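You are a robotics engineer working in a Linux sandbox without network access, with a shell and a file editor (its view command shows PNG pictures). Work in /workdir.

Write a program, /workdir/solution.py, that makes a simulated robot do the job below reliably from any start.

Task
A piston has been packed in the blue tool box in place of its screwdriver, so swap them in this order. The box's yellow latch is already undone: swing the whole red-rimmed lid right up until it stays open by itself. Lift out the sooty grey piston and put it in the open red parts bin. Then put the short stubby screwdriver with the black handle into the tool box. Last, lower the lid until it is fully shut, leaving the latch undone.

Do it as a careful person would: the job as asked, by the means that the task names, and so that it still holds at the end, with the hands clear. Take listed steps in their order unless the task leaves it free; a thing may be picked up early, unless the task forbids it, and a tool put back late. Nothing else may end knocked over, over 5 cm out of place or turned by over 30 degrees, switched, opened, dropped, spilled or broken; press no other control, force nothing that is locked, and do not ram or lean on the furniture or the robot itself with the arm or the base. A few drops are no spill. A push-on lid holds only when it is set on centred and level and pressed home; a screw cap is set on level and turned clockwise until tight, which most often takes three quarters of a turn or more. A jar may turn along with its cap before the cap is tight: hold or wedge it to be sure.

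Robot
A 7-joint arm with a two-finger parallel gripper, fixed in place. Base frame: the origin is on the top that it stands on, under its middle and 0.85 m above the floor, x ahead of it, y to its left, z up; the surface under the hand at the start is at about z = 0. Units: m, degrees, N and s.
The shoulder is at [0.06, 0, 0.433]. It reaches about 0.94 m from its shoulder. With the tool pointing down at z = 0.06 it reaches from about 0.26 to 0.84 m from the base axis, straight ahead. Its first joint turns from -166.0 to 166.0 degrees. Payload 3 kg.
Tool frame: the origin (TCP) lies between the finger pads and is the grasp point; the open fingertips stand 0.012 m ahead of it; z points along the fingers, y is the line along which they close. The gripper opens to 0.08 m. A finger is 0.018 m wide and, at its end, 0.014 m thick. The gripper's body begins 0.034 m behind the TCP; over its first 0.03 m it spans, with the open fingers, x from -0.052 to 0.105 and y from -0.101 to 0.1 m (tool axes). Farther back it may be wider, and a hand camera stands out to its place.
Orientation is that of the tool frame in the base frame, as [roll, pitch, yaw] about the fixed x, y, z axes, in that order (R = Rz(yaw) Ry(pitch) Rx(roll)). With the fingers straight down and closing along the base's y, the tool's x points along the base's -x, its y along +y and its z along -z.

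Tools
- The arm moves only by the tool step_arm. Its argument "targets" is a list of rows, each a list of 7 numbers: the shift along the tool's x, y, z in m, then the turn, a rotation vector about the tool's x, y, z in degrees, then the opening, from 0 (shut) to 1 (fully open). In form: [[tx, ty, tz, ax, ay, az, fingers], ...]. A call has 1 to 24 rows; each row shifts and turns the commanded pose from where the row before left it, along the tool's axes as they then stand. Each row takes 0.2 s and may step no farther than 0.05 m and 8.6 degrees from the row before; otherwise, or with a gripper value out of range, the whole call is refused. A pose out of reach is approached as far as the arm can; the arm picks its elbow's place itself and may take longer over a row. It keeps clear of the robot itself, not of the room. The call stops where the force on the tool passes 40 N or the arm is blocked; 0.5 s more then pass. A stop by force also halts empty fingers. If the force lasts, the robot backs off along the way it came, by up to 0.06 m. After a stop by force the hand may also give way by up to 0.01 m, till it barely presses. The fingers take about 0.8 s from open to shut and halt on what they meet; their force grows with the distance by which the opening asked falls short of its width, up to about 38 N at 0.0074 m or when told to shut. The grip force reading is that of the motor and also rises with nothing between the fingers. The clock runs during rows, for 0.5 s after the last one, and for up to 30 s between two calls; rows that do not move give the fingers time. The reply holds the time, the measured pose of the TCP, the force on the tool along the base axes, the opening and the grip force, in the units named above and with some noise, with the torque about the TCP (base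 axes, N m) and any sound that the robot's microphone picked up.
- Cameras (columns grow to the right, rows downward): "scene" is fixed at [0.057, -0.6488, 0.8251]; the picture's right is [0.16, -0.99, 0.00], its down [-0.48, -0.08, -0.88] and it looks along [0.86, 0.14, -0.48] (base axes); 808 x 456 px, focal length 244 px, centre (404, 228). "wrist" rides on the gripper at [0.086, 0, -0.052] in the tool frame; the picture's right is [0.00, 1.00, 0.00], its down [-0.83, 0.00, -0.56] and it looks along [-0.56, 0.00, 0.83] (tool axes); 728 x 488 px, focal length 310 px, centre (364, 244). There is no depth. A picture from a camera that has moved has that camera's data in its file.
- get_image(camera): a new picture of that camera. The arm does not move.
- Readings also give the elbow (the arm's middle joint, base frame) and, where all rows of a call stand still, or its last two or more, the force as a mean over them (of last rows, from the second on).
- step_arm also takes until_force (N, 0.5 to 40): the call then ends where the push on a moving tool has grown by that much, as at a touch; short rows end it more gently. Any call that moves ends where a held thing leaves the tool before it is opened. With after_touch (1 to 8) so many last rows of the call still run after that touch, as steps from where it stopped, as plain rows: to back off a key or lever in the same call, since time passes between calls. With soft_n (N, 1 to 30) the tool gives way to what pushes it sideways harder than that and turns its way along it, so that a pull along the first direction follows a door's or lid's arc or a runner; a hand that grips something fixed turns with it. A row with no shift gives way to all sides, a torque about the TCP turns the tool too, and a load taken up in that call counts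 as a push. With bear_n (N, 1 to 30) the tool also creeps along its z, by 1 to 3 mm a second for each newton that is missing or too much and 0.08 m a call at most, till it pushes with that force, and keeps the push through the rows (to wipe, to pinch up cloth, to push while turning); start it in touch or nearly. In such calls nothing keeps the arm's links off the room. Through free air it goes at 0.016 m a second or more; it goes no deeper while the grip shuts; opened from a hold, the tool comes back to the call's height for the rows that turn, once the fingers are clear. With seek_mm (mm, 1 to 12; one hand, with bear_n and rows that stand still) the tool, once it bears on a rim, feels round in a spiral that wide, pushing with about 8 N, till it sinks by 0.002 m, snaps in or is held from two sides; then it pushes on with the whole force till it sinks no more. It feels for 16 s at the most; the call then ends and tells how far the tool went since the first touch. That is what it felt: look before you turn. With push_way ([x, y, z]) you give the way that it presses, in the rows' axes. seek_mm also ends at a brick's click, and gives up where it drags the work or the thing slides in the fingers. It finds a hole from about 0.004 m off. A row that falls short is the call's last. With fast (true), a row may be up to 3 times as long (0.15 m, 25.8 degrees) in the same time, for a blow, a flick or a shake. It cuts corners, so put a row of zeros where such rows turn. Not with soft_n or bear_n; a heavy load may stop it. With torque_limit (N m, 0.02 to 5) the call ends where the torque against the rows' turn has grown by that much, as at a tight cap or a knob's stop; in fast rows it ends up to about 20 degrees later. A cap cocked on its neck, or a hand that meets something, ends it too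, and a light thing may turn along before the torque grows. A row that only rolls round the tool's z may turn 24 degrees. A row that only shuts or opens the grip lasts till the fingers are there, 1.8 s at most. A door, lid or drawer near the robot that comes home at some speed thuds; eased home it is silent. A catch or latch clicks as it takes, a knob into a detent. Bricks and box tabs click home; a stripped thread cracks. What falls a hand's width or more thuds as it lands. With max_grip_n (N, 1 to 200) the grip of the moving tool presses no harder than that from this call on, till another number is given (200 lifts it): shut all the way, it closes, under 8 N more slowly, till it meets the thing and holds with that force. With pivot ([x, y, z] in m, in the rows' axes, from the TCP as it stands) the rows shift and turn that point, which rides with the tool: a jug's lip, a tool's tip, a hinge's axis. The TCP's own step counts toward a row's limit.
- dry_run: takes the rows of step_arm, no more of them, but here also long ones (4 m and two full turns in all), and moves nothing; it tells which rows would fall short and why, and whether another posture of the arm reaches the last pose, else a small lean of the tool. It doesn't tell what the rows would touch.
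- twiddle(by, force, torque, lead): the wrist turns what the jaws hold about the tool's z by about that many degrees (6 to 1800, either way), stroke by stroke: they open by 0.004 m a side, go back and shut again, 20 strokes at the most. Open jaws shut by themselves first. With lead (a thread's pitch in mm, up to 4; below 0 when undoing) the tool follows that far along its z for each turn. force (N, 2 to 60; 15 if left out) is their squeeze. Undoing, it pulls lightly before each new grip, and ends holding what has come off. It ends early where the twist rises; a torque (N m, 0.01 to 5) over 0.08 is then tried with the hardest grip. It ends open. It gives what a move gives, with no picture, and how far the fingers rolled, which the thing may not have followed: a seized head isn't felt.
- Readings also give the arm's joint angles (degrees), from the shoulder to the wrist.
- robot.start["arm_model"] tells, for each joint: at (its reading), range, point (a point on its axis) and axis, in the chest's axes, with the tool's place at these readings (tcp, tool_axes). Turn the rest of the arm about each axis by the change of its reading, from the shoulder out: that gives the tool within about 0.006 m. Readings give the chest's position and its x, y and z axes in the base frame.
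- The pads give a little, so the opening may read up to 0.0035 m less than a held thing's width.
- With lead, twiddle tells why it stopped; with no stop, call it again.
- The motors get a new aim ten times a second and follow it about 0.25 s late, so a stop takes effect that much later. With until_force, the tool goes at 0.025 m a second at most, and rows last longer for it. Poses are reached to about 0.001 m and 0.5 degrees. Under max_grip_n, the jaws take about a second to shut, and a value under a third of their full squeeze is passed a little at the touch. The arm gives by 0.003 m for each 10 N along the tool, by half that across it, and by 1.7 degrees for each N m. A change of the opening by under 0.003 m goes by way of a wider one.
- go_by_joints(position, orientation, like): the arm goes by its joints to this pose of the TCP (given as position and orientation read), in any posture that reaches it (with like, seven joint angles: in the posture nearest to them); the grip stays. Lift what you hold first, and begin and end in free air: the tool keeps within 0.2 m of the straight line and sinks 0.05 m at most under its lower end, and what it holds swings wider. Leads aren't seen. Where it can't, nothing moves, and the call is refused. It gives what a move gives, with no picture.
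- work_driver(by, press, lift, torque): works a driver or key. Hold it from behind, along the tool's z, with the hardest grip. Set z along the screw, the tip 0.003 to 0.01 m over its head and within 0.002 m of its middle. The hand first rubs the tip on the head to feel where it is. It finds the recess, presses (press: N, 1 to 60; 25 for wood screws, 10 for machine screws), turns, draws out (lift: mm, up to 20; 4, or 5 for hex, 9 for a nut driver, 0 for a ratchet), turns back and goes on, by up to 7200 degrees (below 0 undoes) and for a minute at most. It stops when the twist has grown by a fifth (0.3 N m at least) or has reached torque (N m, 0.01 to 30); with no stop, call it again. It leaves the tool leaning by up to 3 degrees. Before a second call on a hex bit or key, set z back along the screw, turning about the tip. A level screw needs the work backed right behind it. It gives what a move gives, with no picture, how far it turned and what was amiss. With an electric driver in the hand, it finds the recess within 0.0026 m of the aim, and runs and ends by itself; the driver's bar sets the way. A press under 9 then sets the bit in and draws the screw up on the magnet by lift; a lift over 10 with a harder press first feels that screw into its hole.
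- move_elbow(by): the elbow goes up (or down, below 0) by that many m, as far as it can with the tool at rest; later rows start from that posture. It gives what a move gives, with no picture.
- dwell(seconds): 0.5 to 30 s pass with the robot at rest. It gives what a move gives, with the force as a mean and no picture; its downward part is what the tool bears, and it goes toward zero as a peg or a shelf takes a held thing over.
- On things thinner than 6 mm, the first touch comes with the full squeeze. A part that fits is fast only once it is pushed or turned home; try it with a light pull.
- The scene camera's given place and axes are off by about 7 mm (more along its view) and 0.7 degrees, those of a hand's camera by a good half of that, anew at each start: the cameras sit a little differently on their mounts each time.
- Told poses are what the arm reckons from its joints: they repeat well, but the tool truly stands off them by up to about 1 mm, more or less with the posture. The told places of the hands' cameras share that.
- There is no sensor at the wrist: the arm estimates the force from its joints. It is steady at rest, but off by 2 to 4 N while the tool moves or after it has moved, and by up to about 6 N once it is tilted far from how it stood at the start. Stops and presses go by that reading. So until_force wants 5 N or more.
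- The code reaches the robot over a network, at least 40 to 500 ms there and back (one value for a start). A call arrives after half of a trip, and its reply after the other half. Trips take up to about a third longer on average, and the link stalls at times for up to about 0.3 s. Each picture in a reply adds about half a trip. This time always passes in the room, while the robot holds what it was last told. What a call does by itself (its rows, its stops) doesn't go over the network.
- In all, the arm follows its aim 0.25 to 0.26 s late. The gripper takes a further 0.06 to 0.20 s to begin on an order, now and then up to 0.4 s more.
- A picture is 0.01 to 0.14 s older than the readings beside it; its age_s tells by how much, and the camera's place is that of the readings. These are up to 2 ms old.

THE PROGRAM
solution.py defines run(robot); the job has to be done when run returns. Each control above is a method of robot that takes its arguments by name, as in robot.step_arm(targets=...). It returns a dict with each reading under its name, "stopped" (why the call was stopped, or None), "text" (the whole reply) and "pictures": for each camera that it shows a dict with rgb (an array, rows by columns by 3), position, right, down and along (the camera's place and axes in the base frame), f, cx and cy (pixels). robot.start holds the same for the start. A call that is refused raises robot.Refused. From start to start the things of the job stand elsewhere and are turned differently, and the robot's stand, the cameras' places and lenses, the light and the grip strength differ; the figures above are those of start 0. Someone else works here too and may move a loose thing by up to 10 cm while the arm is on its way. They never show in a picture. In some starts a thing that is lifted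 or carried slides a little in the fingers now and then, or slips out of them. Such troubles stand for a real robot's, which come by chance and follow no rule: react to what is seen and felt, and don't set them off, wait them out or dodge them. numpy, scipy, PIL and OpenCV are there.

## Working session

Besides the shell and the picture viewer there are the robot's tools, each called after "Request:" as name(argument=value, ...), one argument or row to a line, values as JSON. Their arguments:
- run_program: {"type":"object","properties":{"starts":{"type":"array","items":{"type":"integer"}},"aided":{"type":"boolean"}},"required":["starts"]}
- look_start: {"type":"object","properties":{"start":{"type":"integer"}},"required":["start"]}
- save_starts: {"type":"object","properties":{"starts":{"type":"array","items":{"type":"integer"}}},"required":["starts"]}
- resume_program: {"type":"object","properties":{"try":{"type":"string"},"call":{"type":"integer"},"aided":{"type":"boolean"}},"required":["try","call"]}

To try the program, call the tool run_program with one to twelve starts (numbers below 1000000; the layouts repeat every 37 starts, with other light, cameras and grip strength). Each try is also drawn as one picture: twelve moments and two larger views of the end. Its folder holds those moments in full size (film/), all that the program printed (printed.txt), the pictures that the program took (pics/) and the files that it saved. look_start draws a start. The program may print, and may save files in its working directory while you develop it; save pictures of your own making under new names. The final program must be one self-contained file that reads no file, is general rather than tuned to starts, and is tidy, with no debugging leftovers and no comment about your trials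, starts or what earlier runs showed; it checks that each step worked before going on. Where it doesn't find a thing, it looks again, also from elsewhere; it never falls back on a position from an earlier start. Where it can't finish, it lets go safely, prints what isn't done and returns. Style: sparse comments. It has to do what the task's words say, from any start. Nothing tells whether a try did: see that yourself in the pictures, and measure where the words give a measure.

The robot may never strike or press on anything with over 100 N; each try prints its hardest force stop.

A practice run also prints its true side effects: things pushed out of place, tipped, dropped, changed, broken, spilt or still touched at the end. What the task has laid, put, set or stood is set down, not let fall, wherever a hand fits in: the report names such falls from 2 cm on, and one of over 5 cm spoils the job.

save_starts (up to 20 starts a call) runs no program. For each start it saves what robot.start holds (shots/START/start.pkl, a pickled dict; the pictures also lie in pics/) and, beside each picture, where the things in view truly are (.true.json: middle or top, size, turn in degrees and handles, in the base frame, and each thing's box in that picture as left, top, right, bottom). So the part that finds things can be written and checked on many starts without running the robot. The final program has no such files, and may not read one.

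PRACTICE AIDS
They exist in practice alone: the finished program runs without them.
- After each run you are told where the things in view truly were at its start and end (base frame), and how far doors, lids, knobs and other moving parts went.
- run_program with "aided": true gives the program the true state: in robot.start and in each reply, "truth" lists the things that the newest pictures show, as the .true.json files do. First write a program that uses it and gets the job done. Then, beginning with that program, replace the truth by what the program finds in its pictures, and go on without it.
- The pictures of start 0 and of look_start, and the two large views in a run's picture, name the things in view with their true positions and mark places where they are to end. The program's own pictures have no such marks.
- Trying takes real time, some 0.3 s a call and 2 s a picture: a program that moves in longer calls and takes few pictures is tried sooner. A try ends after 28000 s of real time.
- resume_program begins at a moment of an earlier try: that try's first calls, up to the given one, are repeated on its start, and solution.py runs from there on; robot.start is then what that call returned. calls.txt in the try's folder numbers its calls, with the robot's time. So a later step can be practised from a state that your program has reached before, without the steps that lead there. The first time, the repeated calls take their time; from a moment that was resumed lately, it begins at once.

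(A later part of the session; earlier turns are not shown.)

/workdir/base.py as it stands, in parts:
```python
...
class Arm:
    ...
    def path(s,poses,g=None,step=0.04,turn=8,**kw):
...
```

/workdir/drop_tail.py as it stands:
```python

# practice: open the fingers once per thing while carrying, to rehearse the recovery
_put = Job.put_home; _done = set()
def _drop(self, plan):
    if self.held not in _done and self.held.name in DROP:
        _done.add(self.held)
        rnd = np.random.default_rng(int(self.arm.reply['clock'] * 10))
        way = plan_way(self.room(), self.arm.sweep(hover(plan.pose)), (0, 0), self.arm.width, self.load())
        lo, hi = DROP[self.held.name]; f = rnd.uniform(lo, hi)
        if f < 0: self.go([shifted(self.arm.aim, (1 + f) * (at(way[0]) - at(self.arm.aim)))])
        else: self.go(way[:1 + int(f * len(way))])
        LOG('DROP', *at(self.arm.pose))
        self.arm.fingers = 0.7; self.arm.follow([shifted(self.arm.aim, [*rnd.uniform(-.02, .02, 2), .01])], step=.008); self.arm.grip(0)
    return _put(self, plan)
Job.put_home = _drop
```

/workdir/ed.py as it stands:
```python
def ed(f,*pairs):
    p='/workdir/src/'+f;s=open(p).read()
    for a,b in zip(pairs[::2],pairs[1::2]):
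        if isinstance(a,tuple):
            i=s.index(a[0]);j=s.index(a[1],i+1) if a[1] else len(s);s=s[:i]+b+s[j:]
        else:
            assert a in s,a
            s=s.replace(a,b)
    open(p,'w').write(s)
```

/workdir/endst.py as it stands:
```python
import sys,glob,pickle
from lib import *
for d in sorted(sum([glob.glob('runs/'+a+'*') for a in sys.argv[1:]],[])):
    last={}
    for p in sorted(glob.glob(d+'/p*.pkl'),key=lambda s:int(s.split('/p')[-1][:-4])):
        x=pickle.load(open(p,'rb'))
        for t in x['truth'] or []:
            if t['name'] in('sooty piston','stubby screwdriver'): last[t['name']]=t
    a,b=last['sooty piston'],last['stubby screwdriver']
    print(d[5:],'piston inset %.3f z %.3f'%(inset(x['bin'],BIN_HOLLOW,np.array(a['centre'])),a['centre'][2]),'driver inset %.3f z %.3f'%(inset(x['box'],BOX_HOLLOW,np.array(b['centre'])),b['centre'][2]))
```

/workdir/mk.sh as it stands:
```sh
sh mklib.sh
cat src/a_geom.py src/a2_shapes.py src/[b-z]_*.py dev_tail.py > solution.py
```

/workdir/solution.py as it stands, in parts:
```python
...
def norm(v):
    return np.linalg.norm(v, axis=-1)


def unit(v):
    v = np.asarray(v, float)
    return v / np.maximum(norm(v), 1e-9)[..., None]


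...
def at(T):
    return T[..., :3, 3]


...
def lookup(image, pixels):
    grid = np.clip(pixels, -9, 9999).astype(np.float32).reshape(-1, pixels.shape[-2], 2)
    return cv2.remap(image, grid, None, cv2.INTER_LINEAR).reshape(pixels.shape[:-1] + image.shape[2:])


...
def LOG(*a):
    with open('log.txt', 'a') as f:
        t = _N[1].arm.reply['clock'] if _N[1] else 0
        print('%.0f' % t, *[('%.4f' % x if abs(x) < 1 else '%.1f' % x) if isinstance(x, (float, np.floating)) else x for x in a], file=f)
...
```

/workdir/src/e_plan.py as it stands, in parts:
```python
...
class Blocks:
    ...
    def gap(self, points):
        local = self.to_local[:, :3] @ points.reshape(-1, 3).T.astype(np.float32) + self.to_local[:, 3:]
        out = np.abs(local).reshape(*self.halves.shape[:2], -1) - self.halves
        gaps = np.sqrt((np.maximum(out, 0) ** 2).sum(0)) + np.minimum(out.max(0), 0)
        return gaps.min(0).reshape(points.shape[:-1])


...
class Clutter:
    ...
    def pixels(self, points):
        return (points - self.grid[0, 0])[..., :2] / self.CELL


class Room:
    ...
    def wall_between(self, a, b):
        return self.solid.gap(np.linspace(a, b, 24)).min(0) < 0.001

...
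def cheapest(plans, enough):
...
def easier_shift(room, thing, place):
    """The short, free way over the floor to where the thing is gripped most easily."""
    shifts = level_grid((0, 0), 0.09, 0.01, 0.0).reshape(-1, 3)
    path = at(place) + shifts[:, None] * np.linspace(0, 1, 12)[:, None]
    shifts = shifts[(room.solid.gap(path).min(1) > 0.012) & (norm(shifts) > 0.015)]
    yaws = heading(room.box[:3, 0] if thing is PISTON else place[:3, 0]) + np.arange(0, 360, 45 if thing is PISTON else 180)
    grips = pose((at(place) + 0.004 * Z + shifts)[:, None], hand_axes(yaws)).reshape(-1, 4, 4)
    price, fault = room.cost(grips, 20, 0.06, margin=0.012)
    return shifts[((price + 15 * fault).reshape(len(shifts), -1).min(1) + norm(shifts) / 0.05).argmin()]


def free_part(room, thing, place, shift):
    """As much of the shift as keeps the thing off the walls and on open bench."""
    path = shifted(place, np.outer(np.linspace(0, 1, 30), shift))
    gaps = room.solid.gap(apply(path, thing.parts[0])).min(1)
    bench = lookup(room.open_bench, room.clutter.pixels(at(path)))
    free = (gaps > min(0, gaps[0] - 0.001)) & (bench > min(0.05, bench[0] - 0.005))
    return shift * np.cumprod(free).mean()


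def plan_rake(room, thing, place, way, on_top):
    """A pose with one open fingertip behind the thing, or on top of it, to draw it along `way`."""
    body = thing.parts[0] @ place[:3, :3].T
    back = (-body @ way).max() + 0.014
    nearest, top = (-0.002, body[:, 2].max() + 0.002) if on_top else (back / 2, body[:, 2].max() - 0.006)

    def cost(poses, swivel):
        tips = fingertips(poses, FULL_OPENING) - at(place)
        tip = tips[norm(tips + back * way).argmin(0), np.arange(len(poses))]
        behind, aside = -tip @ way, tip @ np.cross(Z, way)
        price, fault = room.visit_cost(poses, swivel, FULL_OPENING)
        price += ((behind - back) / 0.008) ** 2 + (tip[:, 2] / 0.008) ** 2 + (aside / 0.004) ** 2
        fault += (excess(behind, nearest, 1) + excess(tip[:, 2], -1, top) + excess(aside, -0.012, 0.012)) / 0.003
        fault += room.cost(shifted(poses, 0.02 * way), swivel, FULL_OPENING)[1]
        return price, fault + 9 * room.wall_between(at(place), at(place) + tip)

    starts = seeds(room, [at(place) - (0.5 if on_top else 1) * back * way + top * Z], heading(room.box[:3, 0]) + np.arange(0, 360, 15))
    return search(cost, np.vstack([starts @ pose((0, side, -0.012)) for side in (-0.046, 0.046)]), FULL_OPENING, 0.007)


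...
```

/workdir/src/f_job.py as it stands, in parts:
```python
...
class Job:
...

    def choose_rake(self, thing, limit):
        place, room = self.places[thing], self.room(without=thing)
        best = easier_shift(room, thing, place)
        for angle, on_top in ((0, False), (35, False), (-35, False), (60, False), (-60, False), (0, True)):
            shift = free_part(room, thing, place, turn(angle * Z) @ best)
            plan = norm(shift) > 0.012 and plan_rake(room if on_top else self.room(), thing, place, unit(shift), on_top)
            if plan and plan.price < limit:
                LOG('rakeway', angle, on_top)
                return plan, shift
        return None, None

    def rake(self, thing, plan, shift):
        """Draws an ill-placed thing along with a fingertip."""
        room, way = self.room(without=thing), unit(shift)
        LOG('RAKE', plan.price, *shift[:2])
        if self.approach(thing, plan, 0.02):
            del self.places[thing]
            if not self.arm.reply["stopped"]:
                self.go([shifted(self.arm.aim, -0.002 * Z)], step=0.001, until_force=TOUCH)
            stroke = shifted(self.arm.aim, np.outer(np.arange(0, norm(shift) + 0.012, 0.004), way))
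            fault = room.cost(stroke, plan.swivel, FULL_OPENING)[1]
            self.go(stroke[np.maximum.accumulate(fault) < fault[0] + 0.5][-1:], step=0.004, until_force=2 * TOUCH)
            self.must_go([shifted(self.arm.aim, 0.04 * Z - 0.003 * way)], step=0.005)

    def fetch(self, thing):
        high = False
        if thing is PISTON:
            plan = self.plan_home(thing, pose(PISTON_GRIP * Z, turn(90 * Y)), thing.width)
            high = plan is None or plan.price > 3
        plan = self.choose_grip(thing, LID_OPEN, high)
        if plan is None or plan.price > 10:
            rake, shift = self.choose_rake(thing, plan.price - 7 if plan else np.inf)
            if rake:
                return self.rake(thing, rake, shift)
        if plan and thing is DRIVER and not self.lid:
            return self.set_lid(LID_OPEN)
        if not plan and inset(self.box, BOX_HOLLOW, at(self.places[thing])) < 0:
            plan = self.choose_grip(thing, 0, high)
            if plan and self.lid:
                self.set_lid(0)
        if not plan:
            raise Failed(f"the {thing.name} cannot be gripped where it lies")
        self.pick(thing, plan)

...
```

Request:
resume_program(
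  try="019_start32",
  call=52,
  aided=true,
)

```text
start 32: the program ran to its end; ended at 364 s after 70 calls; force stops 0; side effects: none; picture: runs/021_start32/film.png
truly, at the start (base frame, m): tool box lid middle [0.45, 0.004, 0.096], turned to -0.0 degrees (shut 0.0, open 100.0); stubby screwdriver middle [0.837, 0.111, 0.017], turned -116.0 degrees; lid middle [0.49, 0.51, 0.216], turned 10.0 degrees; measuring jug middle [0.37, 0.3, 0.073], turned 20.0 degrees; bottom right small-parts cabinet drawer middle [0.096, 0.545, 0.449], slid to 0.0 (shut 0.0, open 0.125); degreaser bottle middle [0.17, 0.3, 0.112], turned 20.0 degrees; third right small-parts cabinet drawer middle [0.096, 0.545, 0.522], slid to 0.0 (shut 0.0, open 0.125); new air filter middle [0.35, 0.15, 0.027], turned 4.0 degrees; second right small-parts cabinet drawer middle [0.096, 0.545, 0.595], slid to 0.0 (shut 0.0, open 0.125); clear organiser cover middle [0.451, 0.004, 0.118], turned to -0.0 degrees (shut 0.0, open 85.0); motor oil bottle middle [0.49, 0.51, 0.112], turned 10.0 degrees; kitchen scale tare button middle [0.305, 0.404, 0.019], slid to -0.0 (shut 0.0, open 0.002); new spark plug middle [0.18, 0.16, 0.044], turned 0.0 degrees; open grease tin middle [0.49, 0.16, 0.018], turned 0.0 degrees
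truly, at the end (base frame, m): tool box lid middle [0.45, 0.091, 0.156], turned to 100.0 degrees (shut 0.0, open 100.0); sooty piston middle [0.585, 0.251, 0.028], turned -82.0 degrees; parts bin top [0.62, 0.27, 0.004], turned 0.0 degrees; stubby screwdriver middle [0.837, 0.111, 0.017], turned -116.0 degrees; right red clip middle [0.524, 0.11, 0.222], turned to -0.0 degrees (shut 0.0, open 80.0); lid middle [0.78, 0.41, 0.236], turned 10.0 degrees; left red clip middle [0.474, 0.111, 0.222], turned to -0.0 degrees (shut 0.0, open 80.0); yellow latch middle [0.429, 0.114, 0.25], turned to 80.0 degrees (shut 0.0, open 80.0); parts bin middle [0.62, 0.27, 0.063], turned 0.0 degrees; clear organiser cover middle [0.451, 0.113, 0.152], turned to 0.4 degrees (shut 0.0, open 85.0); cleaner bottle middle [0.78, 0.41, 0.122], turned 10.0 degrees; lid middle [0.49, 0.51, 0.216], turned 10.0 degrees; open grease tin middle [0.49, 0.16, 0.018], turned 0.0 degrees; motor oil bottle middle [0.49, 0.51, 0.112], turned 10.0 degrees; measuring jug middle [0.37, 0.3, 0.073], turned 20.0 degrees; funnel middle [0.63, 0.51, 0.063], turned 0.0 degrees
truly, parts that move: tool box lid turns from 0 (shut) to 100 (open) degrees: -0 at the start, -0 to 100 on the way, 100 at the end; bottom right small-parts cabinet drawer slides from 0 (shut) to 125 (open) mm: 0 at the start, 0 to 0 on the way, 0 at the end; third right small-parts cabinet drawer slides from 0 (shut) to 125 (open) mm: 0 at the start, 0 to 0 on the way, 0 at the end; second right small-parts cabinet drawer slides from 0 (shut) to 125 (open) mm: 0 at the start, 0 to 0 on the way, 0 at the end; clear organiser cover turns from 0 (shut) to 85 (open) degrees: -0 at the start, -0 to 0.4 on the way, 0.4 at the end; kitchen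 scale tare button slides from 0 (shut) to 2 (open) mm: -0 at the start, -0 to -0 on the way, -0 at the end; yellow latch turns from 0 (shut) to 80 (open) degrees: 80 at the start, 80 to 80 on the way, 80 at the end; left red clip turns from 0 (shut) to 80 (open) degrees: -0 at the start, -0 to -0 on the way, -0 at the end
Stopped because rehearsal over. Not done: put the piston into the parts bin; put the screwdriver into the tool box; shut the lid.
```

```bash
cd /workdir && d=$(ls -d runs/021*); grep "RAKE\|rakeway\|gripped\|truth sooty\|lowered\|SETB\|STOP\| box \|^position\|^orient" $d/log.txt | cut -c1-110 | uniq -f1 | head -50
```

```text
142    truth sooty piston [0.534, -0.003, 0.028] -7.0 0
142 box 0.4476 -0.0025 0.0000 -0.7733 100.0
145    truth sooty piston [0.534, -0.003, 0.028] -7.0 0
149 rakeway 0 True
149 RAKE 12.0 -0.0900 -0.0100
185    truth sooty piston [0.534, -0.003, 0.028] -7.0 0
196 STOP clock: 195.5
position: [0.5749, -0.0091, 0.085]
orientation: [-155.1, -5.5, -108.3]
196 lowered -0.0054 0.0039 0.0140 -2.1 -1.4 -0.7000
212    truth sooty piston [0.529, -0.004, 0.027] -6.0 0
212 rakeway 0 True
212 RAKE 9.4 -0.0800 -0.0000
250    truth sooty piston [0.529, -0.004, 0.027] -6.0 0
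261 STOP clock: 260.7
position: [0.584, -0.013, 0.0749]
orientation: [-167.0, 1.8, -98.4]
261 lowered -0.0023 -0.0002 0.0106 -1.6 1.4 1.0
286    truth sooty piston [0.483, -0.003, 0.028] -6.0 0
319 lowered 0.0002 -0.0003 0.0008 -0.6000 0.4000 -1.2
321 gripped 0.0415 -0.0031 -0.0000 0.0183 0.1281 0.0000 -0.9918 -2.6 1.0 5.2
339    truth sooty piston [0.587, 0.252, 0.164] -82.0 2
349 lowered 0.0004 -0.0002 0.0016 -0.9000 1.0 0.8000
359    truth sooty piston [0.585, 0.251, 0.028] -82.0 0
```

```bash
cd /workdir && python3 - <<'E'
from ed import ed
ed('e_plan.py',
('def free_part(','def plan_rake('),'',
'''    shifts = shifts[(room.solid.gap(path).min(1) > 0.012) & (norm(shifts) > 0.015)]
''','''    bench = lookup(room.open_bench, room.clutter.pixels(path))
    free = (room.solid.gap(path[:, 2:]).min(1) > 0.008) & (bench.min(1) >= min(0.05, bench[0, 0]))
    shifts = shifts[free & (norm(shifts) > 0.015)]
    if not len(shifts):
        return None
''',
'''    back = (-body @ way).max() + 0.014
    nearest, top = (-0.002, body[:, 2].max() + 0.002) if on_top else (back / 2, body[:, 2].max() - 0.006)
''','''    back, top = (-body @ way).max(), body[:, 2].max()
    nearest, back, level, top = (-0.002, back / 2, top - 0.008, top + 0.002) if on_top else (back, back + 0.014, 0, top - 0.006)
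''',
'''(tip[:, 2] / 0.008) ** 2''','''((tip[:, 2] - level) / 0.008) ** 2''',
'''at(place) - (0.5 if on_top else 1) * back * way''','''at(place) - back * way''')
ed('f_job.py',
('    def choose_rake(','        LOG(\'RAKE\''),
'''    def rake(self, thing, limit):
        """Draws an ill-placed thing along with a fingertip; False if that has too high a price."""
        place, room = self.places[thing], self.room(without=thing)
        shift = easier_shift(room, thing, place)
        if shift is None:
            return False
        way = unit(shift)
        plan = cheapest((plan_rake(r, thing, place, way, r is room) for r in (self.room(), room)), 3)
        if not plan or plan.price > limit:
            return False
''',
'''step=0.005)

    def fetch''','''step=0.005)
        return True

    def fetch''',
'''        if plan is None or plan.price > 10:
            rake, shift = self.choose_rake(thing, plan.price - 7 if plan else np.inf)
            if rake:
                return self.rake(thing, rake, shift)
''','''        if (plan is None or plan.price > 10) and self.rake(thing, plan.price - 7 if plan else np.inf):
            return
''')
ed('e_plan.py','''        return price, fault + 9 * room.wall_between(at(place)''','''        return price + 3 * on_top, fault + 9 * room.wall_between(at(place)''')
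E
sh mk.sh; cat drop_tail.py >> solution.py; echo "DROP={'piston':(0.05,.8),'screwdriver':(0.3,1)}" >> solution.py; python3 -c "import solution"
```

```text
(no output)
```

Request:
run_program(
  starts=[76,77,88,97],
  aided=true,
)

```text
start 76: the program ran to its end; ended at 304 s after 116 calls; force stops 0; side effects: none; picture: runs/022_start76/film.png
truly, at the start (base frame, m): tool box lid middle [0.6, 0.004, 0.096], turned to -0.0 degrees (shut 0.0, open 100.0); stubby screwdriver middle [0.798, 0.079, 0.017], turned 139.0 degrees; degreaser bottle trigger middle [0.291, 0.29, 0.18], turned to -0.0 degrees (shut 0.0, open 20.0); degreaser bottle middle [0.32, 0.3, 0.112], turned 20.0 degrees; bottom right small-parts cabinet drawer middle [0.246, 0.545, 0.449], slid to 0.0 (shut 0.0, open 0.125); new spark plug middle [0.33, 0.16, 0.044], turned 0.0 degrees; third right small-parts cabinet drawer middle [0.246, 0.545, 0.522], slid to 0.0 (shut 0.0, open 0.125); clear organiser cover middle [0.601, 0.004, 0.118], turned to -0.0 degrees (shut 0.0, open 85.0); measuring jug middle [0.52, 0.3, 0.073], turned 20.0 degrees; second right small-parts cabinet drawer middle [0.246, 0.545, 0.595], slid to 0.0 (shut 0.0, open 0.125); new air filter middle [0.5, 0.15, 0.027], turned 4.0 degrees; spark plug stand middle [0.33, 0.16, 0.011], turned 0.0 degrees
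truly, at the end (base frame, m): tool box lid middle [0.598, 0.09, 0.156], turned to 100.0 degrees (shut 0.0, open 100.0); sooty piston middle [1.014, 0.111, 0.02], turned 52.0 degrees; parts bin top [0.77, 0.27, 0.004], turned 0.0 degrees; stubby screwdriver middle [0.781, -0.075, 0.017], turned 176.0 degrees; blue tool box top [0.597, 0.002, 0.004], turned 0.0 degrees; yellow latch middle [0.577, 0.113, 0.25], turned to 79.9 degrees (shut 0.0, open 80.0); clear organiser cover middle [0.599, 0.111, 0.152], turned to 0.4 degrees (shut 0.0, open 85.0); lid middle [0.93, 0.41, 0.236], turned 10.0 degrees; parts bin middle [0.77, 0.27, 0.063], turned 0.0 degrees; open grease tin middle [0.64, 0.16, 0.018], turned 0.0 degrees; cleaner bottle middle [0.93, 0.41, 0.122], turned 10.0 degrees; blue tool box middle [0.597, -0.002, 0.044], turned 0.0 degrees; tread plate middle [1.175, 0.356, 0.117], turned 0.0 degrees
truly, parts that move: tool box lid turns from 0 (shut) to 100 (open) degrees: -0 at the start, -0 to 100 on the way, 100 at the end; degreaser bottle trigger turns from 0 (shut) to 20 (open) degrees: -0 at the start, -0 to -0 on the way, -0 at the end; bottom right small-parts cabinet drawer slides from 0 (shut) to 125 (open) mm: 0 at the start, 0 to 0 on the way, 0 at the end; third right small-parts cabinet drawer slides from 0 (shut) to 125 (open) mm: 0 at the start, 0 to 0 on the way, 0 at the end; clear organiser cover turns from 0 (shut) to 85 (open) degrees: -0 at the start, -0 to 0.4 on the way, 0.4 at the end; second right small-parts cabinet drawer slides from 0 (shut) to 125 (open) mm: 0 at the start, 0 to 0 on the way, 0 at the end; left red clip turns from 0 (shut) to 80 (open) degrees: -0 at the start, -0 to -0 on the way, -0 at the end; right red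 clip turns from 0 (shut) to 80 (open) degrees: -0 at the start, -0 to -0 on the way, -0 at the end
Stopped because the piston cannot be gripped where it lies. Not done: put the piston into the parts bin; put the screwdriver into the tool box; shut the lid.

start 77: the program ran to its end; ended at 426 s after 184 calls; force stops 0; side effects: none; picture: runs/022_start77/film.png
truly, at the start (base frame, m): tool box lid middle [0.55, 0.004, 0.096], turned to -0.0 degrees (shut 0.0, open 100.0); stubby screwdriver middle [0.798, -0.068, 0.017], turned 113.0 degrees; yellow latch middle [0.529, -0.093, 0.102], turned to 79.8 degrees (shut 0.0, open 80.0); left red clip middle [0.574, -0.066, 0.104], turned to -0.0 degrees (shut 0.0, open 80.0)
truly, at the end (base frame, m): tool box lid middle [0.547, 0.091, 0.156], turned to 100.0 degrees (shut 0.0, open 100.0); sooty piston middle [1.008, 0.284, 0.02], turned 101.0 degrees; parts bin top [0.72, 0.27, 0.004], turned 0.0 degrees; stubby screwdriver middle [0.798, -0.068, 0.017], turned 113.0 degrees; blue tool box top [0.546, 0.004, 0.004], turned -1.0 degrees; right red clip middle [0.622, 0.111, 0.222], turned to -0.0 degrees (shut 0.0, open 80.0); left red clip middle [0.572, 0.111, 0.222], turned to -0.0 degrees (shut 0.0, open 80.0); yellow latch middle [0.527, 0.114, 0.25], turned to 79.4 degrees (shut 0.0, open 80.0); clear organiser cover middle [0.549, 0.113, 0.152], turned to 0.4 degrees (shut 0.0, open 85.0); blue tool box middle [0.545, 0.0, 0.044], turned -1.0 degrees; open grease tin middle [0.59, 0.16, 0.018], turned 0.0 degrees; new air filter middle [0.45, 0.15, 0.027], turned 4.0 degrees; parts bin middle [0.72, 0.27, 0.063], turned 0.0 degrees
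truly, parts that move: tool box lid turns from 0 (shut) to 100 (open) degrees: -0 at the start, -0 to 100 on the way, 100 at the end; yellow latch turns from 0 (shut) to 80 (open) degrees: 79.8 at the start, 79.3 to 79.8 on the way, 79.4 at the end; left red clip turns from 0 (shut) to 80 (open) degrees: -0 at the start, -0 to -0 on the way, -0 at the end; clear organiser cover turns from 0 (shut) to 85 (open) degrees: -0 at the start, -0 to 0.4 on the way, 0.4 at the end; right red clip turns from 0 (shut) to 80 (open) degrees: -0 at the start, -0 to -0 on the way, -0 at the end; kitchen scale tare button slides from 0 (shut) to 2 (open) mm: -0 at the start, -0 to -0 on the way, -0 at the end; degreaser bottle trigger turns from 0 (shut) to 20 (open) degrees: -0 at the start, -0 to -0 on the way, -0 at the end; ultrasonic bath power button slides from 0 (shut) to 2 (open) mm: -0 at the start, -0 to -0 on the way, -0 at the end
Stopped because the piston was not found. Not done: put the piston into the parts bin; put the screwdriver into the tool box; shut the lid.

start 88: the program ran to its end; ended at 1219 s after 382 calls; force stops 0; side effects: none; picture: runs/022_start88/film.png
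truly, at the start (base frame, m): tool box lid middle [0.55, 0.004, 0.096], turned to -0.0 degrees (shut 0.0, open 100.0); stubby screwdriver middle [0.886, -0.013, 0.017], turned -83.0 degrees; degreaser bottle trigger middle [0.241, 0.29, 0.18], turned to -0.0 degrees (shut 0.0, open 20.0); degreaser bottle middle [0.27, 0.3, 0.112], turned 20.0 degrees; measuring jug middle [0.47, 0.3, 0.073], turned 20.0 degrees; new spark plug middle [0.28, 0.16, 0.044], turned 0.0 degrees; new air filter middle [0.45, 0.15, 0.027], turned 4.0 degrees; lid middle [0.59, 0.51, 0.216], turned 10.0 degrees; spark plug stand middle [0.28, 0.16, 0.011], turned 0.0 degrees; clear organiser cover middle [0.551, 0.004, 0.118], turned to -0.0 degrees (shut 0.0, open 85.0); kitchen scale tare button middle [0.405, 0.404, 0.019], slid to -0.0 (shut 0.0, open 0.002); brass jet block middle [0.18, 0.22, 0.009], turned 20.0 degrees; open grease tin middle [0.59, 0.16, 0.018], turned 0.0 degrees; motor oil bottle middle [0.59, 0.51, 0.112], turned 10.0 degrees
truly, at the end (base frame, m): tool box lid middle [0.554, 0.093, 0.156], turned to 100.0 degrees (shut 0.0, open 100.0); stubby screwdriver middle [0.87, -0.042, 0.012], turned -67.0 degrees; left red clip middle [0.579, 0.114, 0.222], turned to -0.0 degrees (shut 0.0, open 80.0); yellow latch middle [0.533, 0.116, 0.25], turned to 80.0 degrees (shut 0.0, open 80.0); parts bin middle [0.813, 0.223, 0.063], turned 116.0 degrees; clear organiser cover middle [0.556, 0.115, 0.152], turned to 0.4 degrees (shut 0.0, open 85.0); blue tool box middle [0.555, 0.002, 0.044], turned 1.0 degrees; open grease tin middle [0.59, 0.16, 0.018], turned 0.0 degrees; lid middle [0.88, 0.41, 0.236], turned 10.0 degrees
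truly, parts that move: tool box lid turns from 0 (shut) to 100 (open) degrees: -0 at the start, -0 to 100 on the way, 100 at the end; degreaser bottle trigger turns from 0 (shut) to 20 (open) degrees: -0 at the start, -0 to -0 on the way, -0 at the end; clear organiser cover turns from 0 (shut) to 85 (open) degrees: -0 at the start, -0 to 0.4 on the way, 0.4 at the end; kitchen scale tare button slides from 0 (shut) to 2 (open) mm: -0 at the start, -0 to -0 on the way, -0 at the end; left red clip turns from 0 (shut) to 80 (open) degrees: -0 at the start, -0 to -0 on the way, -0 at the end; right red clip turns from 0 (shut) to 80 (open) degrees: -0 at the start, -0 to -0 on the way, -0 at the end; yellow latch turns from 0 (shut) to 80 (open) degrees: 79.8 at the start, 79.8 to 80 on the way, 80 at the end
Stopped because the screwdriver could not be brought to its place. Not done: put the screwdriver into the tool box; shut the lid.

start 97: the program ran to its end; ended at 475 s after 177 calls; force stops 0; side effects: box stubby screwdriver was dropped, not set down; stubby screwdriver was let fall 12 cm into its place; picture: runs/022_start97/film.png
truly, at the start (base frame, m): tool box lid middle [0.55, 0.004, 0.096], turned to -0.0 degrees (shut 0.0, open 100.0); parts bin top [0.792, 0.25, 0.004], turned -80.0 degrees; stubby screwdriver middle [0.893, -0.017, 0.017], turned 162.0 degrees; degreaser bottle trigger middle [0.241, 0.29, 0.18], turned to -0.0 degrees (shut 0.0, open 20.0); bottom right small-parts cabinet drawer middle [0.196, 0.545, 0.449], slid to 0.0 (shut 0.0, open 0.125); third right small-parts cabinet drawer middle [0.196, 0.545, 0.522], slid to 0.0 (shut 0.0, open 0.125); measuring jug middle [0.47, 0.3, 0.073], turned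 20.0 degrees; lid middle [0.59, 0.51, 0.216], turned 10.0 degrees; second right small-parts cabinet drawer middle [0.196, 0.545, 0.595], slid to 0.0 (shut 0.0, open 0.125); degreaser bottle middle [0.27, 0.3, 0.112], turned 20.0 degrees; top right small-parts cabinet drawer middle [0.196, 0.545, 0.668], slid to 0.0 (shut 0.0, open 0.125); clear organiser cover middle [0.551, 0.004, 0.118], turned to -0.0 degrees (shut 0.0, open 85.0); bottom third small-parts cabinet drawer middle [0.099, 0.545, 0.449], slid to 0.0 (shut 0.0, open 0.125); new air filter middle [0.45, 0.15, 0.027], turned 4.0 degrees; third third small-parts cabinet drawer middle [0.099, 0.545, 0.522], slid to 0.0 (shut 0.0, open 0.125); new spark plug middle [0.28, 0.16, 0.044], turned 0.0 degrees
truly, at the end (base frame, m): tool box lid middle [0.55, 0.005, 0.096], turned to -0.0 degrees (shut 0.0, open 100.0); sooty piston middle [0.765, 0.283, 0.024], turned 100.0 degrees; clear organiser cover middle [0.552, 0.005, 0.118], turned to -0.0 degrees (shut 0.0, open 85.0); left red clip middle [0.574, -0.065, 0.104], turned to -0.0 degrees (shut 0.0, open 80.0); yellow latch middle [0.529, -0.091, 0.102], turned to 79.7 degrees (shut 0.0, open 80.0); right red clip middle [0.624, -0.065, 0.104], turned to -0.0 degrees (shut 0.0, open 80.0); blue tool box middle [0.55, 0.001, 0.044], turned -1.0 degrees; open grease tin middle [0.59, 0.16, 0.018], turned 0.0 degrees; new air filter middle [0.45, 0.15, 0.027], turned 4.0 degrees; measuring jug middle [0.47, 0.3, 0.073], turned 20.0 degrees; new spark plug middle [0.28, 0.16, 0.044], turned 0.0 degrees; spark plug stand middle [0.28, 0.16, 0.011], turned 0.0 degrees
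truly, parts that move: tool box lid turns from 0 (shut) to 100 (open) degrees: -0 at the start, -0 to 100 on the way, -0 at the end; degreaser bottle trigger turns from 0 (shut) to 20 (open) degrees: -0 at the start, -0 to -0 on the way, -0 at the end; bottom right small-parts cabinet drawer slides from 0 (shut) to 125 (open) mm: 0 at the start, 0 to 0 on the way, 0 at the end; third right small-parts cabinet drawer slides from 0 (shut) to 125 (open) mm: 0 at the start, 0 to 0 on the way, 0 at the end; second right small-parts cabinet drawer slides from 0 (shut) to 125 (open) mm: 0 at the start, 0 to 0 on the way, 0 at the end; top right small-parts cabinet drawer slides from 0 (shut) to 125 (open) mm: 0 at the start, 0 to 0 on the way, 0 at the end; clear organiser cover turns from 0 (shut) to 85 (open) degrees: -0 at the start, -0 to 0.4 on the way, -0 at the end; bottom third small-parts cabinet drawer slides from 0 (shut) to 125 (open) mm: 0 at the start, 0 to 0 on the way, 0 at the end
```

```bash
cd /workdir && python3 sm.py 022; python3 endst.py 022
```

```text
022_start76 pick-s@8[1.2 -1.2 -0] w34.8 ASIDE pick-p@13[1.2 -2.2 0] w39.6 way47.1@13 DROP 0.7999 0.0501 0.2251 SETBACK:a thing slipped out s?[0.5]@17 s?[0.54]@18 s?[0.52]@19 s?[0.58]@20 s?[0.5]@21 s?[0.51]@22 s?[0.0]@23 s?[0.57]@25 s?[0.54]@26 s?[0.54]@27 s?[0.5]@28 s?[0.48]@29 s?[0.47]@30 s?[0.58]@31 s?[0.53]@32 s?[0.0]@33 Stopped because the piston cannot be gripped where it lies. Not done: put the piston into the parts bin; put the screwdriver into the tool box; shut the lid.
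022_start77 pick-p@11[-3.3 -2.2 0] w39.4 way39.1@11 DROP 0.7132 0.0178 0.2249 SETBACK:a thing slipped out s?[0.5]@15 s?[0.53]@16 s?[0.51]@17 s?[]@18 s?[0.55]@19 s?[0.5]@20 s?[0.48]@21 s?[0.4]@24 s?[0.56]@25 s?[0.53]@26 s?[0.48]@27 s?[0.55]@29 s?[0.5]@31 s?[0.45]@33 s?[0.49]@34 s?[0.55]@35 s?[]@36 s?[0.62]@38 pick-p@38(moved 1 115°)[-2.5 -2.5 -0] w38.8 STOP@275:clock: 275.4 SETBACK:a thing slipped out s?[0.5]@40 s?[0.52]@41 s?[0.49]@42 s?[0.52]@43 s?[0.52]@44 s?[0.41]@45 s?[0.54]@46 s?[0.53]@47 s?[0.53]@48 s?[0.46]@49 s?[0.54]@51 s?[0.49]@52 s?[0.54]@53 s?[0.51]@54 s?[0.52]@55 s?[0.48]@56 s?[0.5]@57 s?[0.5]@58 s?[0.45]@59 s?[0.51]@60 s?[0.42]@62 s?[0.54]@63 s?[0.58]@64 s?[0.54]@65 s?[0.54]@66 Stopped because the piston was not found. Not done: put the piston into the parts bin; put the screwdriver into the tool box; shut the lid.
022_start88 pick-p@11[0.0 -2.2 0] w39.5 way39.2@11 DROP 0.5835 -0.0125 0.2006 SETBACK:a thing slipped out s?[0.59]@15 pick-p@18[-0.6 -0.2 -0] w51.1 put.71(-3 -0 0.9) FEEL 0.0065 -0.0056 RAKE 3.2 -0.0600 -0.0500 pick-s@21[-0.1 -2.0 1] STOP@288:clock: 288.4 short(-5 3 8 F-0 -0 2) RAKE 3.4 -0.0700 -0.0400 pick-s@23[0.1 -0.2 -0] STOP@336:clock: 336.4 short(-2 3 12 F2 -0 2) RAKE 3.4 -0.0700 -0.0400 pick-s@25[-0.3 0.0 4] STOP@383:clock: 382.9 short(-3 0 10 F1 1 3) RAKE 3.4 -0.0700 -0.0400 pick-s@27(moved 4 7°)[1.4 -2.4 -5] STOP@436:clock: 435.5 short(-2 3 11 F1 2 3) way17.7@27 RAKE 3.4 -0.0700 -0.0400 pick-s@29[0.1 -0.6 4] STOP@486:clock: 485.9 short(-2 -0 10 F2 2 4) RAKE 3.3 -0.0700 -0.0400 pick-s@31(moved 4 8°)[1.7 -1.1 -5] RAKE 3.3 -0.0700 -0.0400 pick-s@32[1.5 -1.7 -5] STOP@556:clock: 556.3 short(-4 1 11 F0 1 4) way13.7@32 RAKE 3.3 -0.0800 -0.0400 pick-s@34[0.0 -0.7 0] STOP@603:clock: 603.0 short(-2 -1 11 F1 1 4) RAKE 3.4 -0.0700 -0.0400 pick-s@36[-0.7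 -1.6 4] STOP@650:clock: 649.8 short(-6 5 13 F-1 2 2) way17.3@36 RAKE 3.0 -0.0600 -0.0300 pick-s@38[0.3 -1.9 6] STOP@696:clock: 695.5 short(-5 11 16 F0 -0 2) RAKE 3.0 -0.0600 -0.0300 pick-s@40[0.6 -2.0 6] STOP@744:clock: 744.4 short(-5 9 16 F1 -0 1) RAKE 3.0 -0.0600 -0.0300 pick-s@42[0.4 -0.8 7] STOP@791:clock: 790.7 short(-2 1 15 F2 1 3) RAKE 3.0 -0.0600 -0.0300 pick-s@44[0.3 -0.5 6] STOP@829:clock: 828.7 short(-3 0 14 F1 1 3) RAKE 3.2 -0.0600 -0.0300 pick-s@46(moved 2 5°)[1.9 -0.9 0] STOP@873:clock: 873.1 short(-6 1 15 F0 0 5) RAKE 3.0 -0.0600 -0.0300 pick-s@48[1.1 -1.2 6] STOP@918:clock: 917.9 short(-6 7 17 F-1 2 3) RAKE 3.0 -0.0500 -0.0200 pick-s@50(moved 3 6°)[1.5 -0.5 1] STOP@964:clock: 963.5 short(-2 1 14 F2 -1 3) RAKE 3.0 -0.0500 -0.0200 pick-s@52(moved 3 6°)[1.7 -0.7 1] STOP@1012:clock: 1011.5 short(-4 0 14 F1 1 2) RAKE 3.0 -0.0500 -0.0200 pick-s@54[-0.5 -0.3 8] STOP@1060:clock: 1059.9 short(-5 0 14 F1 1 3) RAKE 3.0 -0.0500 -0.0200 pick-s@56(moved 3 7°)[1.5 -0.4 0] STOP@1112:clock: 1112.4 short(-4 1 14 F0 -0 3) RAKE 3.0 -0.0500 -0.0200 pick-s@58[-0.6 -0.2 8] STOP@1161:clock: 1160.7 short(-5 -0 14 F0 1 4) pick-s@60[1.1 -1.4 6] w34.2 STOP@1213:clock: 1212.7 Stopped because the screwdriver could not be brought to its place. Not done: put the screwdriver into the tool box; shut the lid.
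022_start97 pick-s@8[-0.6 0.4 -3] w4.9 ASIDE STOP@85:clock: 84.6 SETBACK:a thing slipped out pick-p@14[1.0 -0.1 0] w39.5 way42.9@14 DROP 0.8035 0.0318 0.2253 SETBACK:a thing slipped out s?[0.58]@20 s?[0.0]@24 s?[0.53]@26 s?[0.5]@27 s?[0.38]@28 s?[0.52]@30 s?[0.48]@31 s?[0.62]@35 pick-p@35(moved 2 7°)[1.2 2.0 0] w49.0 put.71(-0 1 -0.0) s?[0.41]@38 pick-s@42[1.2 1.6 2] w35.0 DROP 0.6639 -0.0256 0.1497 SETBACK:a thing slipped out 
022_start76 piston inset -0.173 z 0.020 driver inset -0.068 z 0.017
022_start77 piston inset -0.219 z 0.020 driver inset -0.142 z 0.017
022_start88 piston inset 0.033 z 0.024 driver inset -0.202 z 0.012
022_start97 piston inset 0.034 z 0.024 driver inset 0.051 z 0.020
```

```bash
cd /workdir && ls runs | tail -5 && tail -3 solution.py
for s in 76 77 97; do echo == $s; grep -h "DROP\|SETB\|truth sooty\|gripped\|^position\|^orient\|heard\|stopped in" runs/022_start$s/log.txt | cut -c1-100 | uniq -f1; done; echo == 88; grep -h "search\|RAKE\|truth stubby\|^position\|^orient\|lowered" runs/022_start88/log.txt | awk '$1>=225 || /^pos|^ori/' | cut -c1-100 | uniq -f1 | head -32
```

```text
021_start32
022_start76
022_start77
022_start88
022_start97
    return _put(self, plan)
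Job.put_home = _drop
DROP={'piston':(0.05,.8),'screwdriver':(0.3,1)}
== 76
59 gripped 0.0348 -0.0028 -0.0000 0.0009 -0.9974 -0.0000 0.0725 0.0000 -0.2000 0.7000
116    truth sooty piston [0.6, -0.008, 0.028] 0.0000 0
146 gripped 0.0396 -0.0004 0.0000 0.0097 -0.0052 -0.0000 -1.0000 -0.1000 -0.1000 1.9
155 DROP 0.7999 0.0501 0.2251
162 SETBACK a thing slipped out of the fingers
169    truth sooty piston [1.014, 0.111, 0.02] 52.0 90
== 77
65    truth sooty piston [0.547, -0.007, 0.028] -1.0 0
94 gripped 0.0394 -0.0005 -0.0000 0.0092 0.0140 -0.0000 -0.9999 2.2 0.3000 1.4
102 DROP 0.7132 0.0178 0.2249
110 SETBACK a thing slipped out of the fingers
116    truth sooty piston [0.873, -0.03, 0.02] -93.0 90
256 gripped 0.0388 0.0003 -0.0000 0.0019 -0.9667 -0.0000 -0.2560 1.9 1.4 1.0
position: [0.8667, -0.0338, 0.1997]
orientation: [-174.4, -15.4, 1.3]
stopped in row 3: the held thing left the tool; the commanded pose is now the measured one -0.0047 0
277 SETBACK a thing slipped out of the fingers
284    truth sooty piston [1.008, 0.284, 0.02] 101.0 90
== 97
66 gripped 0.0049 0.0463 -0.0000 0.0163 -0.9599 0.0000 -0.2803 -1.4 -1.0 0.8000
position: [0.8123, -0.0089, 0.0251]
orientation: [-179.6, -16.0, -89.8]
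stopped in row 9: the held thing left the tool; the commanded pose is now the measured one 0.0000 -0
86 SETBACK a thing slipped out of the fingers
128    truth sooty piston [0.55, -0.006, 0.028] 0.0000 0
159 gripped 0.0395 0.0005 0.0000 0.0092 0.0035 -0.0000 -1.0000 0.7000 -0.5000 1.4
170 DROP 0.8035 0.0318 0.2253
178 SETBACK a thing slipped out of the fingers
184    truth sooty piston [0.698, 0.077, 0.02] -14.0 90
326 gripped 0.0490 0.0013 -0.0000 0.0134 -0.0000 -1.0000 -0.0000 1.4 -1.2 2.1
349    truth sooty piston [0.768, 0.28, 0.163] 101.0 92
366    truth sooty piston [0.765, 0.283, 0.024] 100.0 90
417 gripped 0.0350 0.0004 0.0000 0.0002 -0.9988 -0.0000 0.0487 -1.4 -1.9 1.1
427 DROP 0.6639 -0.0256 0.1497
432 SETBACK a thing slipped out of the fingers
441    truth sooty piston [0.765, 0.283, 0.024] 100.0 90
== 88
228    truth stubby screwdriver [0.883, 0.013, 0.016] -83.0 0
236 lowered 0.0008 0.0001 0.0000 -0.2000 -0.4000 2.4
246    truth stubby screwdriver [0.883, 0.013, 0.016] -83.0 0
246   search 15.6 0.0005 22.6 0.8810 0.0141 0.0233 -113.8 20.0 -20.0
246   search 17.1 0.2260 27.1 0.8792 0.0130 0.0229 -116.0 24.8 -20.8
246   search 9.1 0.4299 21.1 0.8916 -0.0346 0.0229 -83.8 2.8 -25.2
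246   search 7.3 0.7767 42.9 0.8939 -0.0168 0.0353 167.2 -4.2 -30.1
246   search 3.2 0.0000 0.0000 0.8953 -0.0180 0.0557 -156.6 -15.2 -37.2
246 RAKE 3.2 -0.0600 -0.0500
279    truth stubby screwdriver [0.883, 0.013, 0.016] -83.0 0
position: [0.8906, -0.015, 0.0641]
orientation: [149.6, -27.0, 31.1]
288 lowered -0.0053 0.0034 0.0084 -0.4000 -0.4000 2.5
300    truth stubby screwdriver [0.899, 0.007, 0.016] -82.0 0
300   search 22.3 1.8 23.5 0.8927 0.0081 0.0275 -112.6 18.0 -25.4
300   search 26.2 1.7 37.2 0.8928 0.0052 0.0213 -129.0 31.9 -33.7
300   search 10.0 2.1 18.6 0.9006 -0.0393 0.0248 -82.8 3.9 -31.3
300   search 9.4 1.8 42.4 0.8932 -0.0240 0.0314 146.5 -8.4 -28.9
300   search 3.4 0.0000 24.7 0.8887 -0.0329 0.0348 163.1 -7.0 -28.9
300 RAKE 3.4 -0.0700 -0.0400
327    truth stubby screwdriver [0.899, 0.007, 0.016] -82.0 0
position: [0.8867, -0.0286, 0.0464]
orientation: [-177.2, -29.6, -17.4]
336 lowered -0.0024 0.0026 0.0116 2.0 -0.1000 1.5
353    truth stubby screwdriver [0.893, 0.006, 0.016] -82.0 22
353   search 20.3 1.3 25.9 0.8901 0.0078 0.0274 -109.5 16.9 -23.6
353   search 24.2 1.4 35.9 0.8883 0.0070 0.0228 -123.0 28.9 -28.0
353   search 9.0 1.5 17.6 0.9000 -0.0394 0.0248 -79.3 5.7 -30.8
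353   search 6.0 0.8065 33.5 0.8976 -0.0246 0.0358 -19.5 -8.6 -30.1
353   search 3.4 0.0000 17.3 0.8854 -0.0350 0.0306 164.8 2.2 -21.7
353 RAKE 3.4 -0.0700 -0.0400
373    truth stubby screwdriver [0.893, 0.006, 0.016] -82.0 22
```

```bash
cd /workdir && sed -n '/def easier_shift/,/^def settled/p' src/e_plan.py; sed -n '/    def rake/,/    def persist/p' src/f_job.py; grep -h "look\|grey piston" runs/022_start77/log.txt | awk '/look (4[2-9]|5[0-3]) /{l=$3" "$4" "$5;f=1;next} f{print l,"->",$4,$5,$8;f=0}'
```

```text
def easier_shift(room, thing, place):
    """The short, free way over the floor to where the thing is gripped most easily."""
    shifts = level_grid((0, 0), 0.09, 0.01, 0.0).reshape(-1, 3)
    path = at(place) + shifts[:, None] * np.linspace(0, 1, 12)[:, None]
    bench = lookup(room.open_bench, room.clutter.pixels(path))
    free = (room.solid.gap(path[:, 2:]).min(1) > 0.008) & (bench.min(1) >= min(0.05, bench[0, 0]))
    shifts = shifts[free & (norm(shifts) > 0.015)]
    if not len(shifts):
        return None
    yaws = heading(room.box[:3, 0] if thing is PISTON else place[:3, 0]) + np.arange(0, 360, 45 if thing is PISTON else 180)
    grips = pose((at(place) + 0.004 * Z + shifts)[:, None], hand_axes(yaws)).reshape(-1, 4, 4)
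    price, fault = room.cost(grips, 20, 0.06, margin=0.012)
    return shifts[((price + 15 * fault).reshape(len(shifts), -1).min(1) + norm(shifts) / 0.05).argmin()]


def plan_rake(room, thing, place, way, on_top):
    """A pose with one open fingertip behind the thing, or on top of it, to draw it along `way`."""
    body = thing.parts[0] @ place[:3, :3].T
    back, top = (-body @ way).max(), body[:, 2].max()
    nearest, back, level, top = (-0.002, back / 2, top - 0.008, top + 0.002) if on_top else (back, back + 0.014, 0, top - 0.006)

    def cost(poses, swivel):
        tips = fingertips(poses, FULL_OPENING) - at(place)
        tip = tips[norm(tips + back * way).argmin(0), np.arange(len(poses))]
        behind, aside = -tip @ way, tip @ np.cross(Z, way)
        price, fault = room.visit_cost(poses, swivel, FULL_OPENING)
        price += ((behind - back) / 0.008) ** 2 + ((tip[:, 2] - level) / 0.008) ** 2 + (aside / 0.004) ** 2
        fault += (excess(behind, nearest, 1) + excess(tip[:, 2], -1, top) + excess(aside, -0.012, 0.012)) / 0.003
        fault += room.cost(shifted(poses, 0.02 * way), swivel, FULL_OPENING)[1]
        return price + 3 * on_top, fault + 9 * room.wall_between(at(place), at(place) + tip)

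    starts = seeds(room, [at(place) - back * way + top * Z], heading(room.box[:3, 0]) + np.arange(0, 360, 15))
    return search(cost, np.vstack([starts @ pose((0, side, -0.012)) for side in (-0.046, 0.046)]), FULL_OPENING, 0.007)


def settled(hold, thing):
    def rake(self, thing, limit):
        """Draws an ill-placed thing along with a fingertip; False if that has too high a price."""
        place, room = self.places[thing], self.room(without=thing)
        shift = easier_shift(room, thing, place)
        if shift is None:
            return False
        way = unit(shift)
        plan = cheapest((plan_rake(r, thing, place, way, r is room) for r in (self.room(), room)), 3)
        if not plan or plan.price > limit:
            return False
        LOG('RAKE', plan.price, *shift[:2])
        if self.approach(thing, plan, 0.02):
            del self.places[thing]
            if not self.arm.reply["stopped"]:
                self.go([shifted(self.arm.aim, -0.002 * Z)], step=0.001, until_force=TOUCH)
            stroke = shifted(self.arm.aim, np.outer(np.arange(0, norm(shift) + 0.012, 0.004), way))
            fault = room.cost(stroke, plan.swivel, FULL_OPENING)[1]
            self.go(stroke[np.maximum.accumulate(fault) < fault[0] + 0.5][-1:], step=0.004, until_force=2 * TOUCH)
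            self.must_go([shifted(self.arm.aim, 0.04 * Z - 0.003 * way)], step=0.005)
        return True

    def fetch(self, thing):
        high = False
        if thing is PISTON:
            plan = self.plan_home(thing, pose(PISTON_GRIP * Z, turn(90 * Y)), thing.width)
            high = plan is None or plan.price > 3
        plan = self.choose_grip(thing, LID_OPEN, high)
        if (plan is None or plan.price > 10) and self.rake(thing, plan.price - 7 if plan else np.inf):
            return
        if plan and thing is DRIVER and not self.lid:
            return self.set_lid(LID_OPEN)
        if not plan and inset(self.box, BOX_HOLLOW, at(self.places[thing])) < 0:
            plan = self.choose_grip(thing, 0, high)
            if plan and self.lid:
                self.set_lid(0)
        if not plan:
            raise Failed(f"the {thing.name} cannot be gripped where it lies")
        self.pick(thing, plan)

    def persist(self, thing, step):
42 0.6880 0.3238 -> 0.4518 0.1416 0.57
43 0.4218 0.1955 -> 0.4072 0.1498 0.65
44 0.8325 0.0478 -> 0.9314 -0.1581 0.48
45 0.7925 0.2462 -> 0.6091 0.1183 0.41
46 0.6171 0.2715 -> 0.3868 0.1401 0.65
47 0.3572 0.1936 -> 0.4074 0.1451 0.65
48 0.3960 0.2357 -> 0.4030 0.1428 0.62
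49 0.4657 0.2037 -> 0.3980 0.1437 0.59
50 0.3784 0.0120 -> 0.4180 0.1649 0.89
51 0.4352 0.2246 -> 0.4044 0.1441 0.63
52 0.2833 0.2088 -> 0.2621 0.1675 0.55
53 0.6573 -0.0437 -> 0.7543 0.1624 0.46
```

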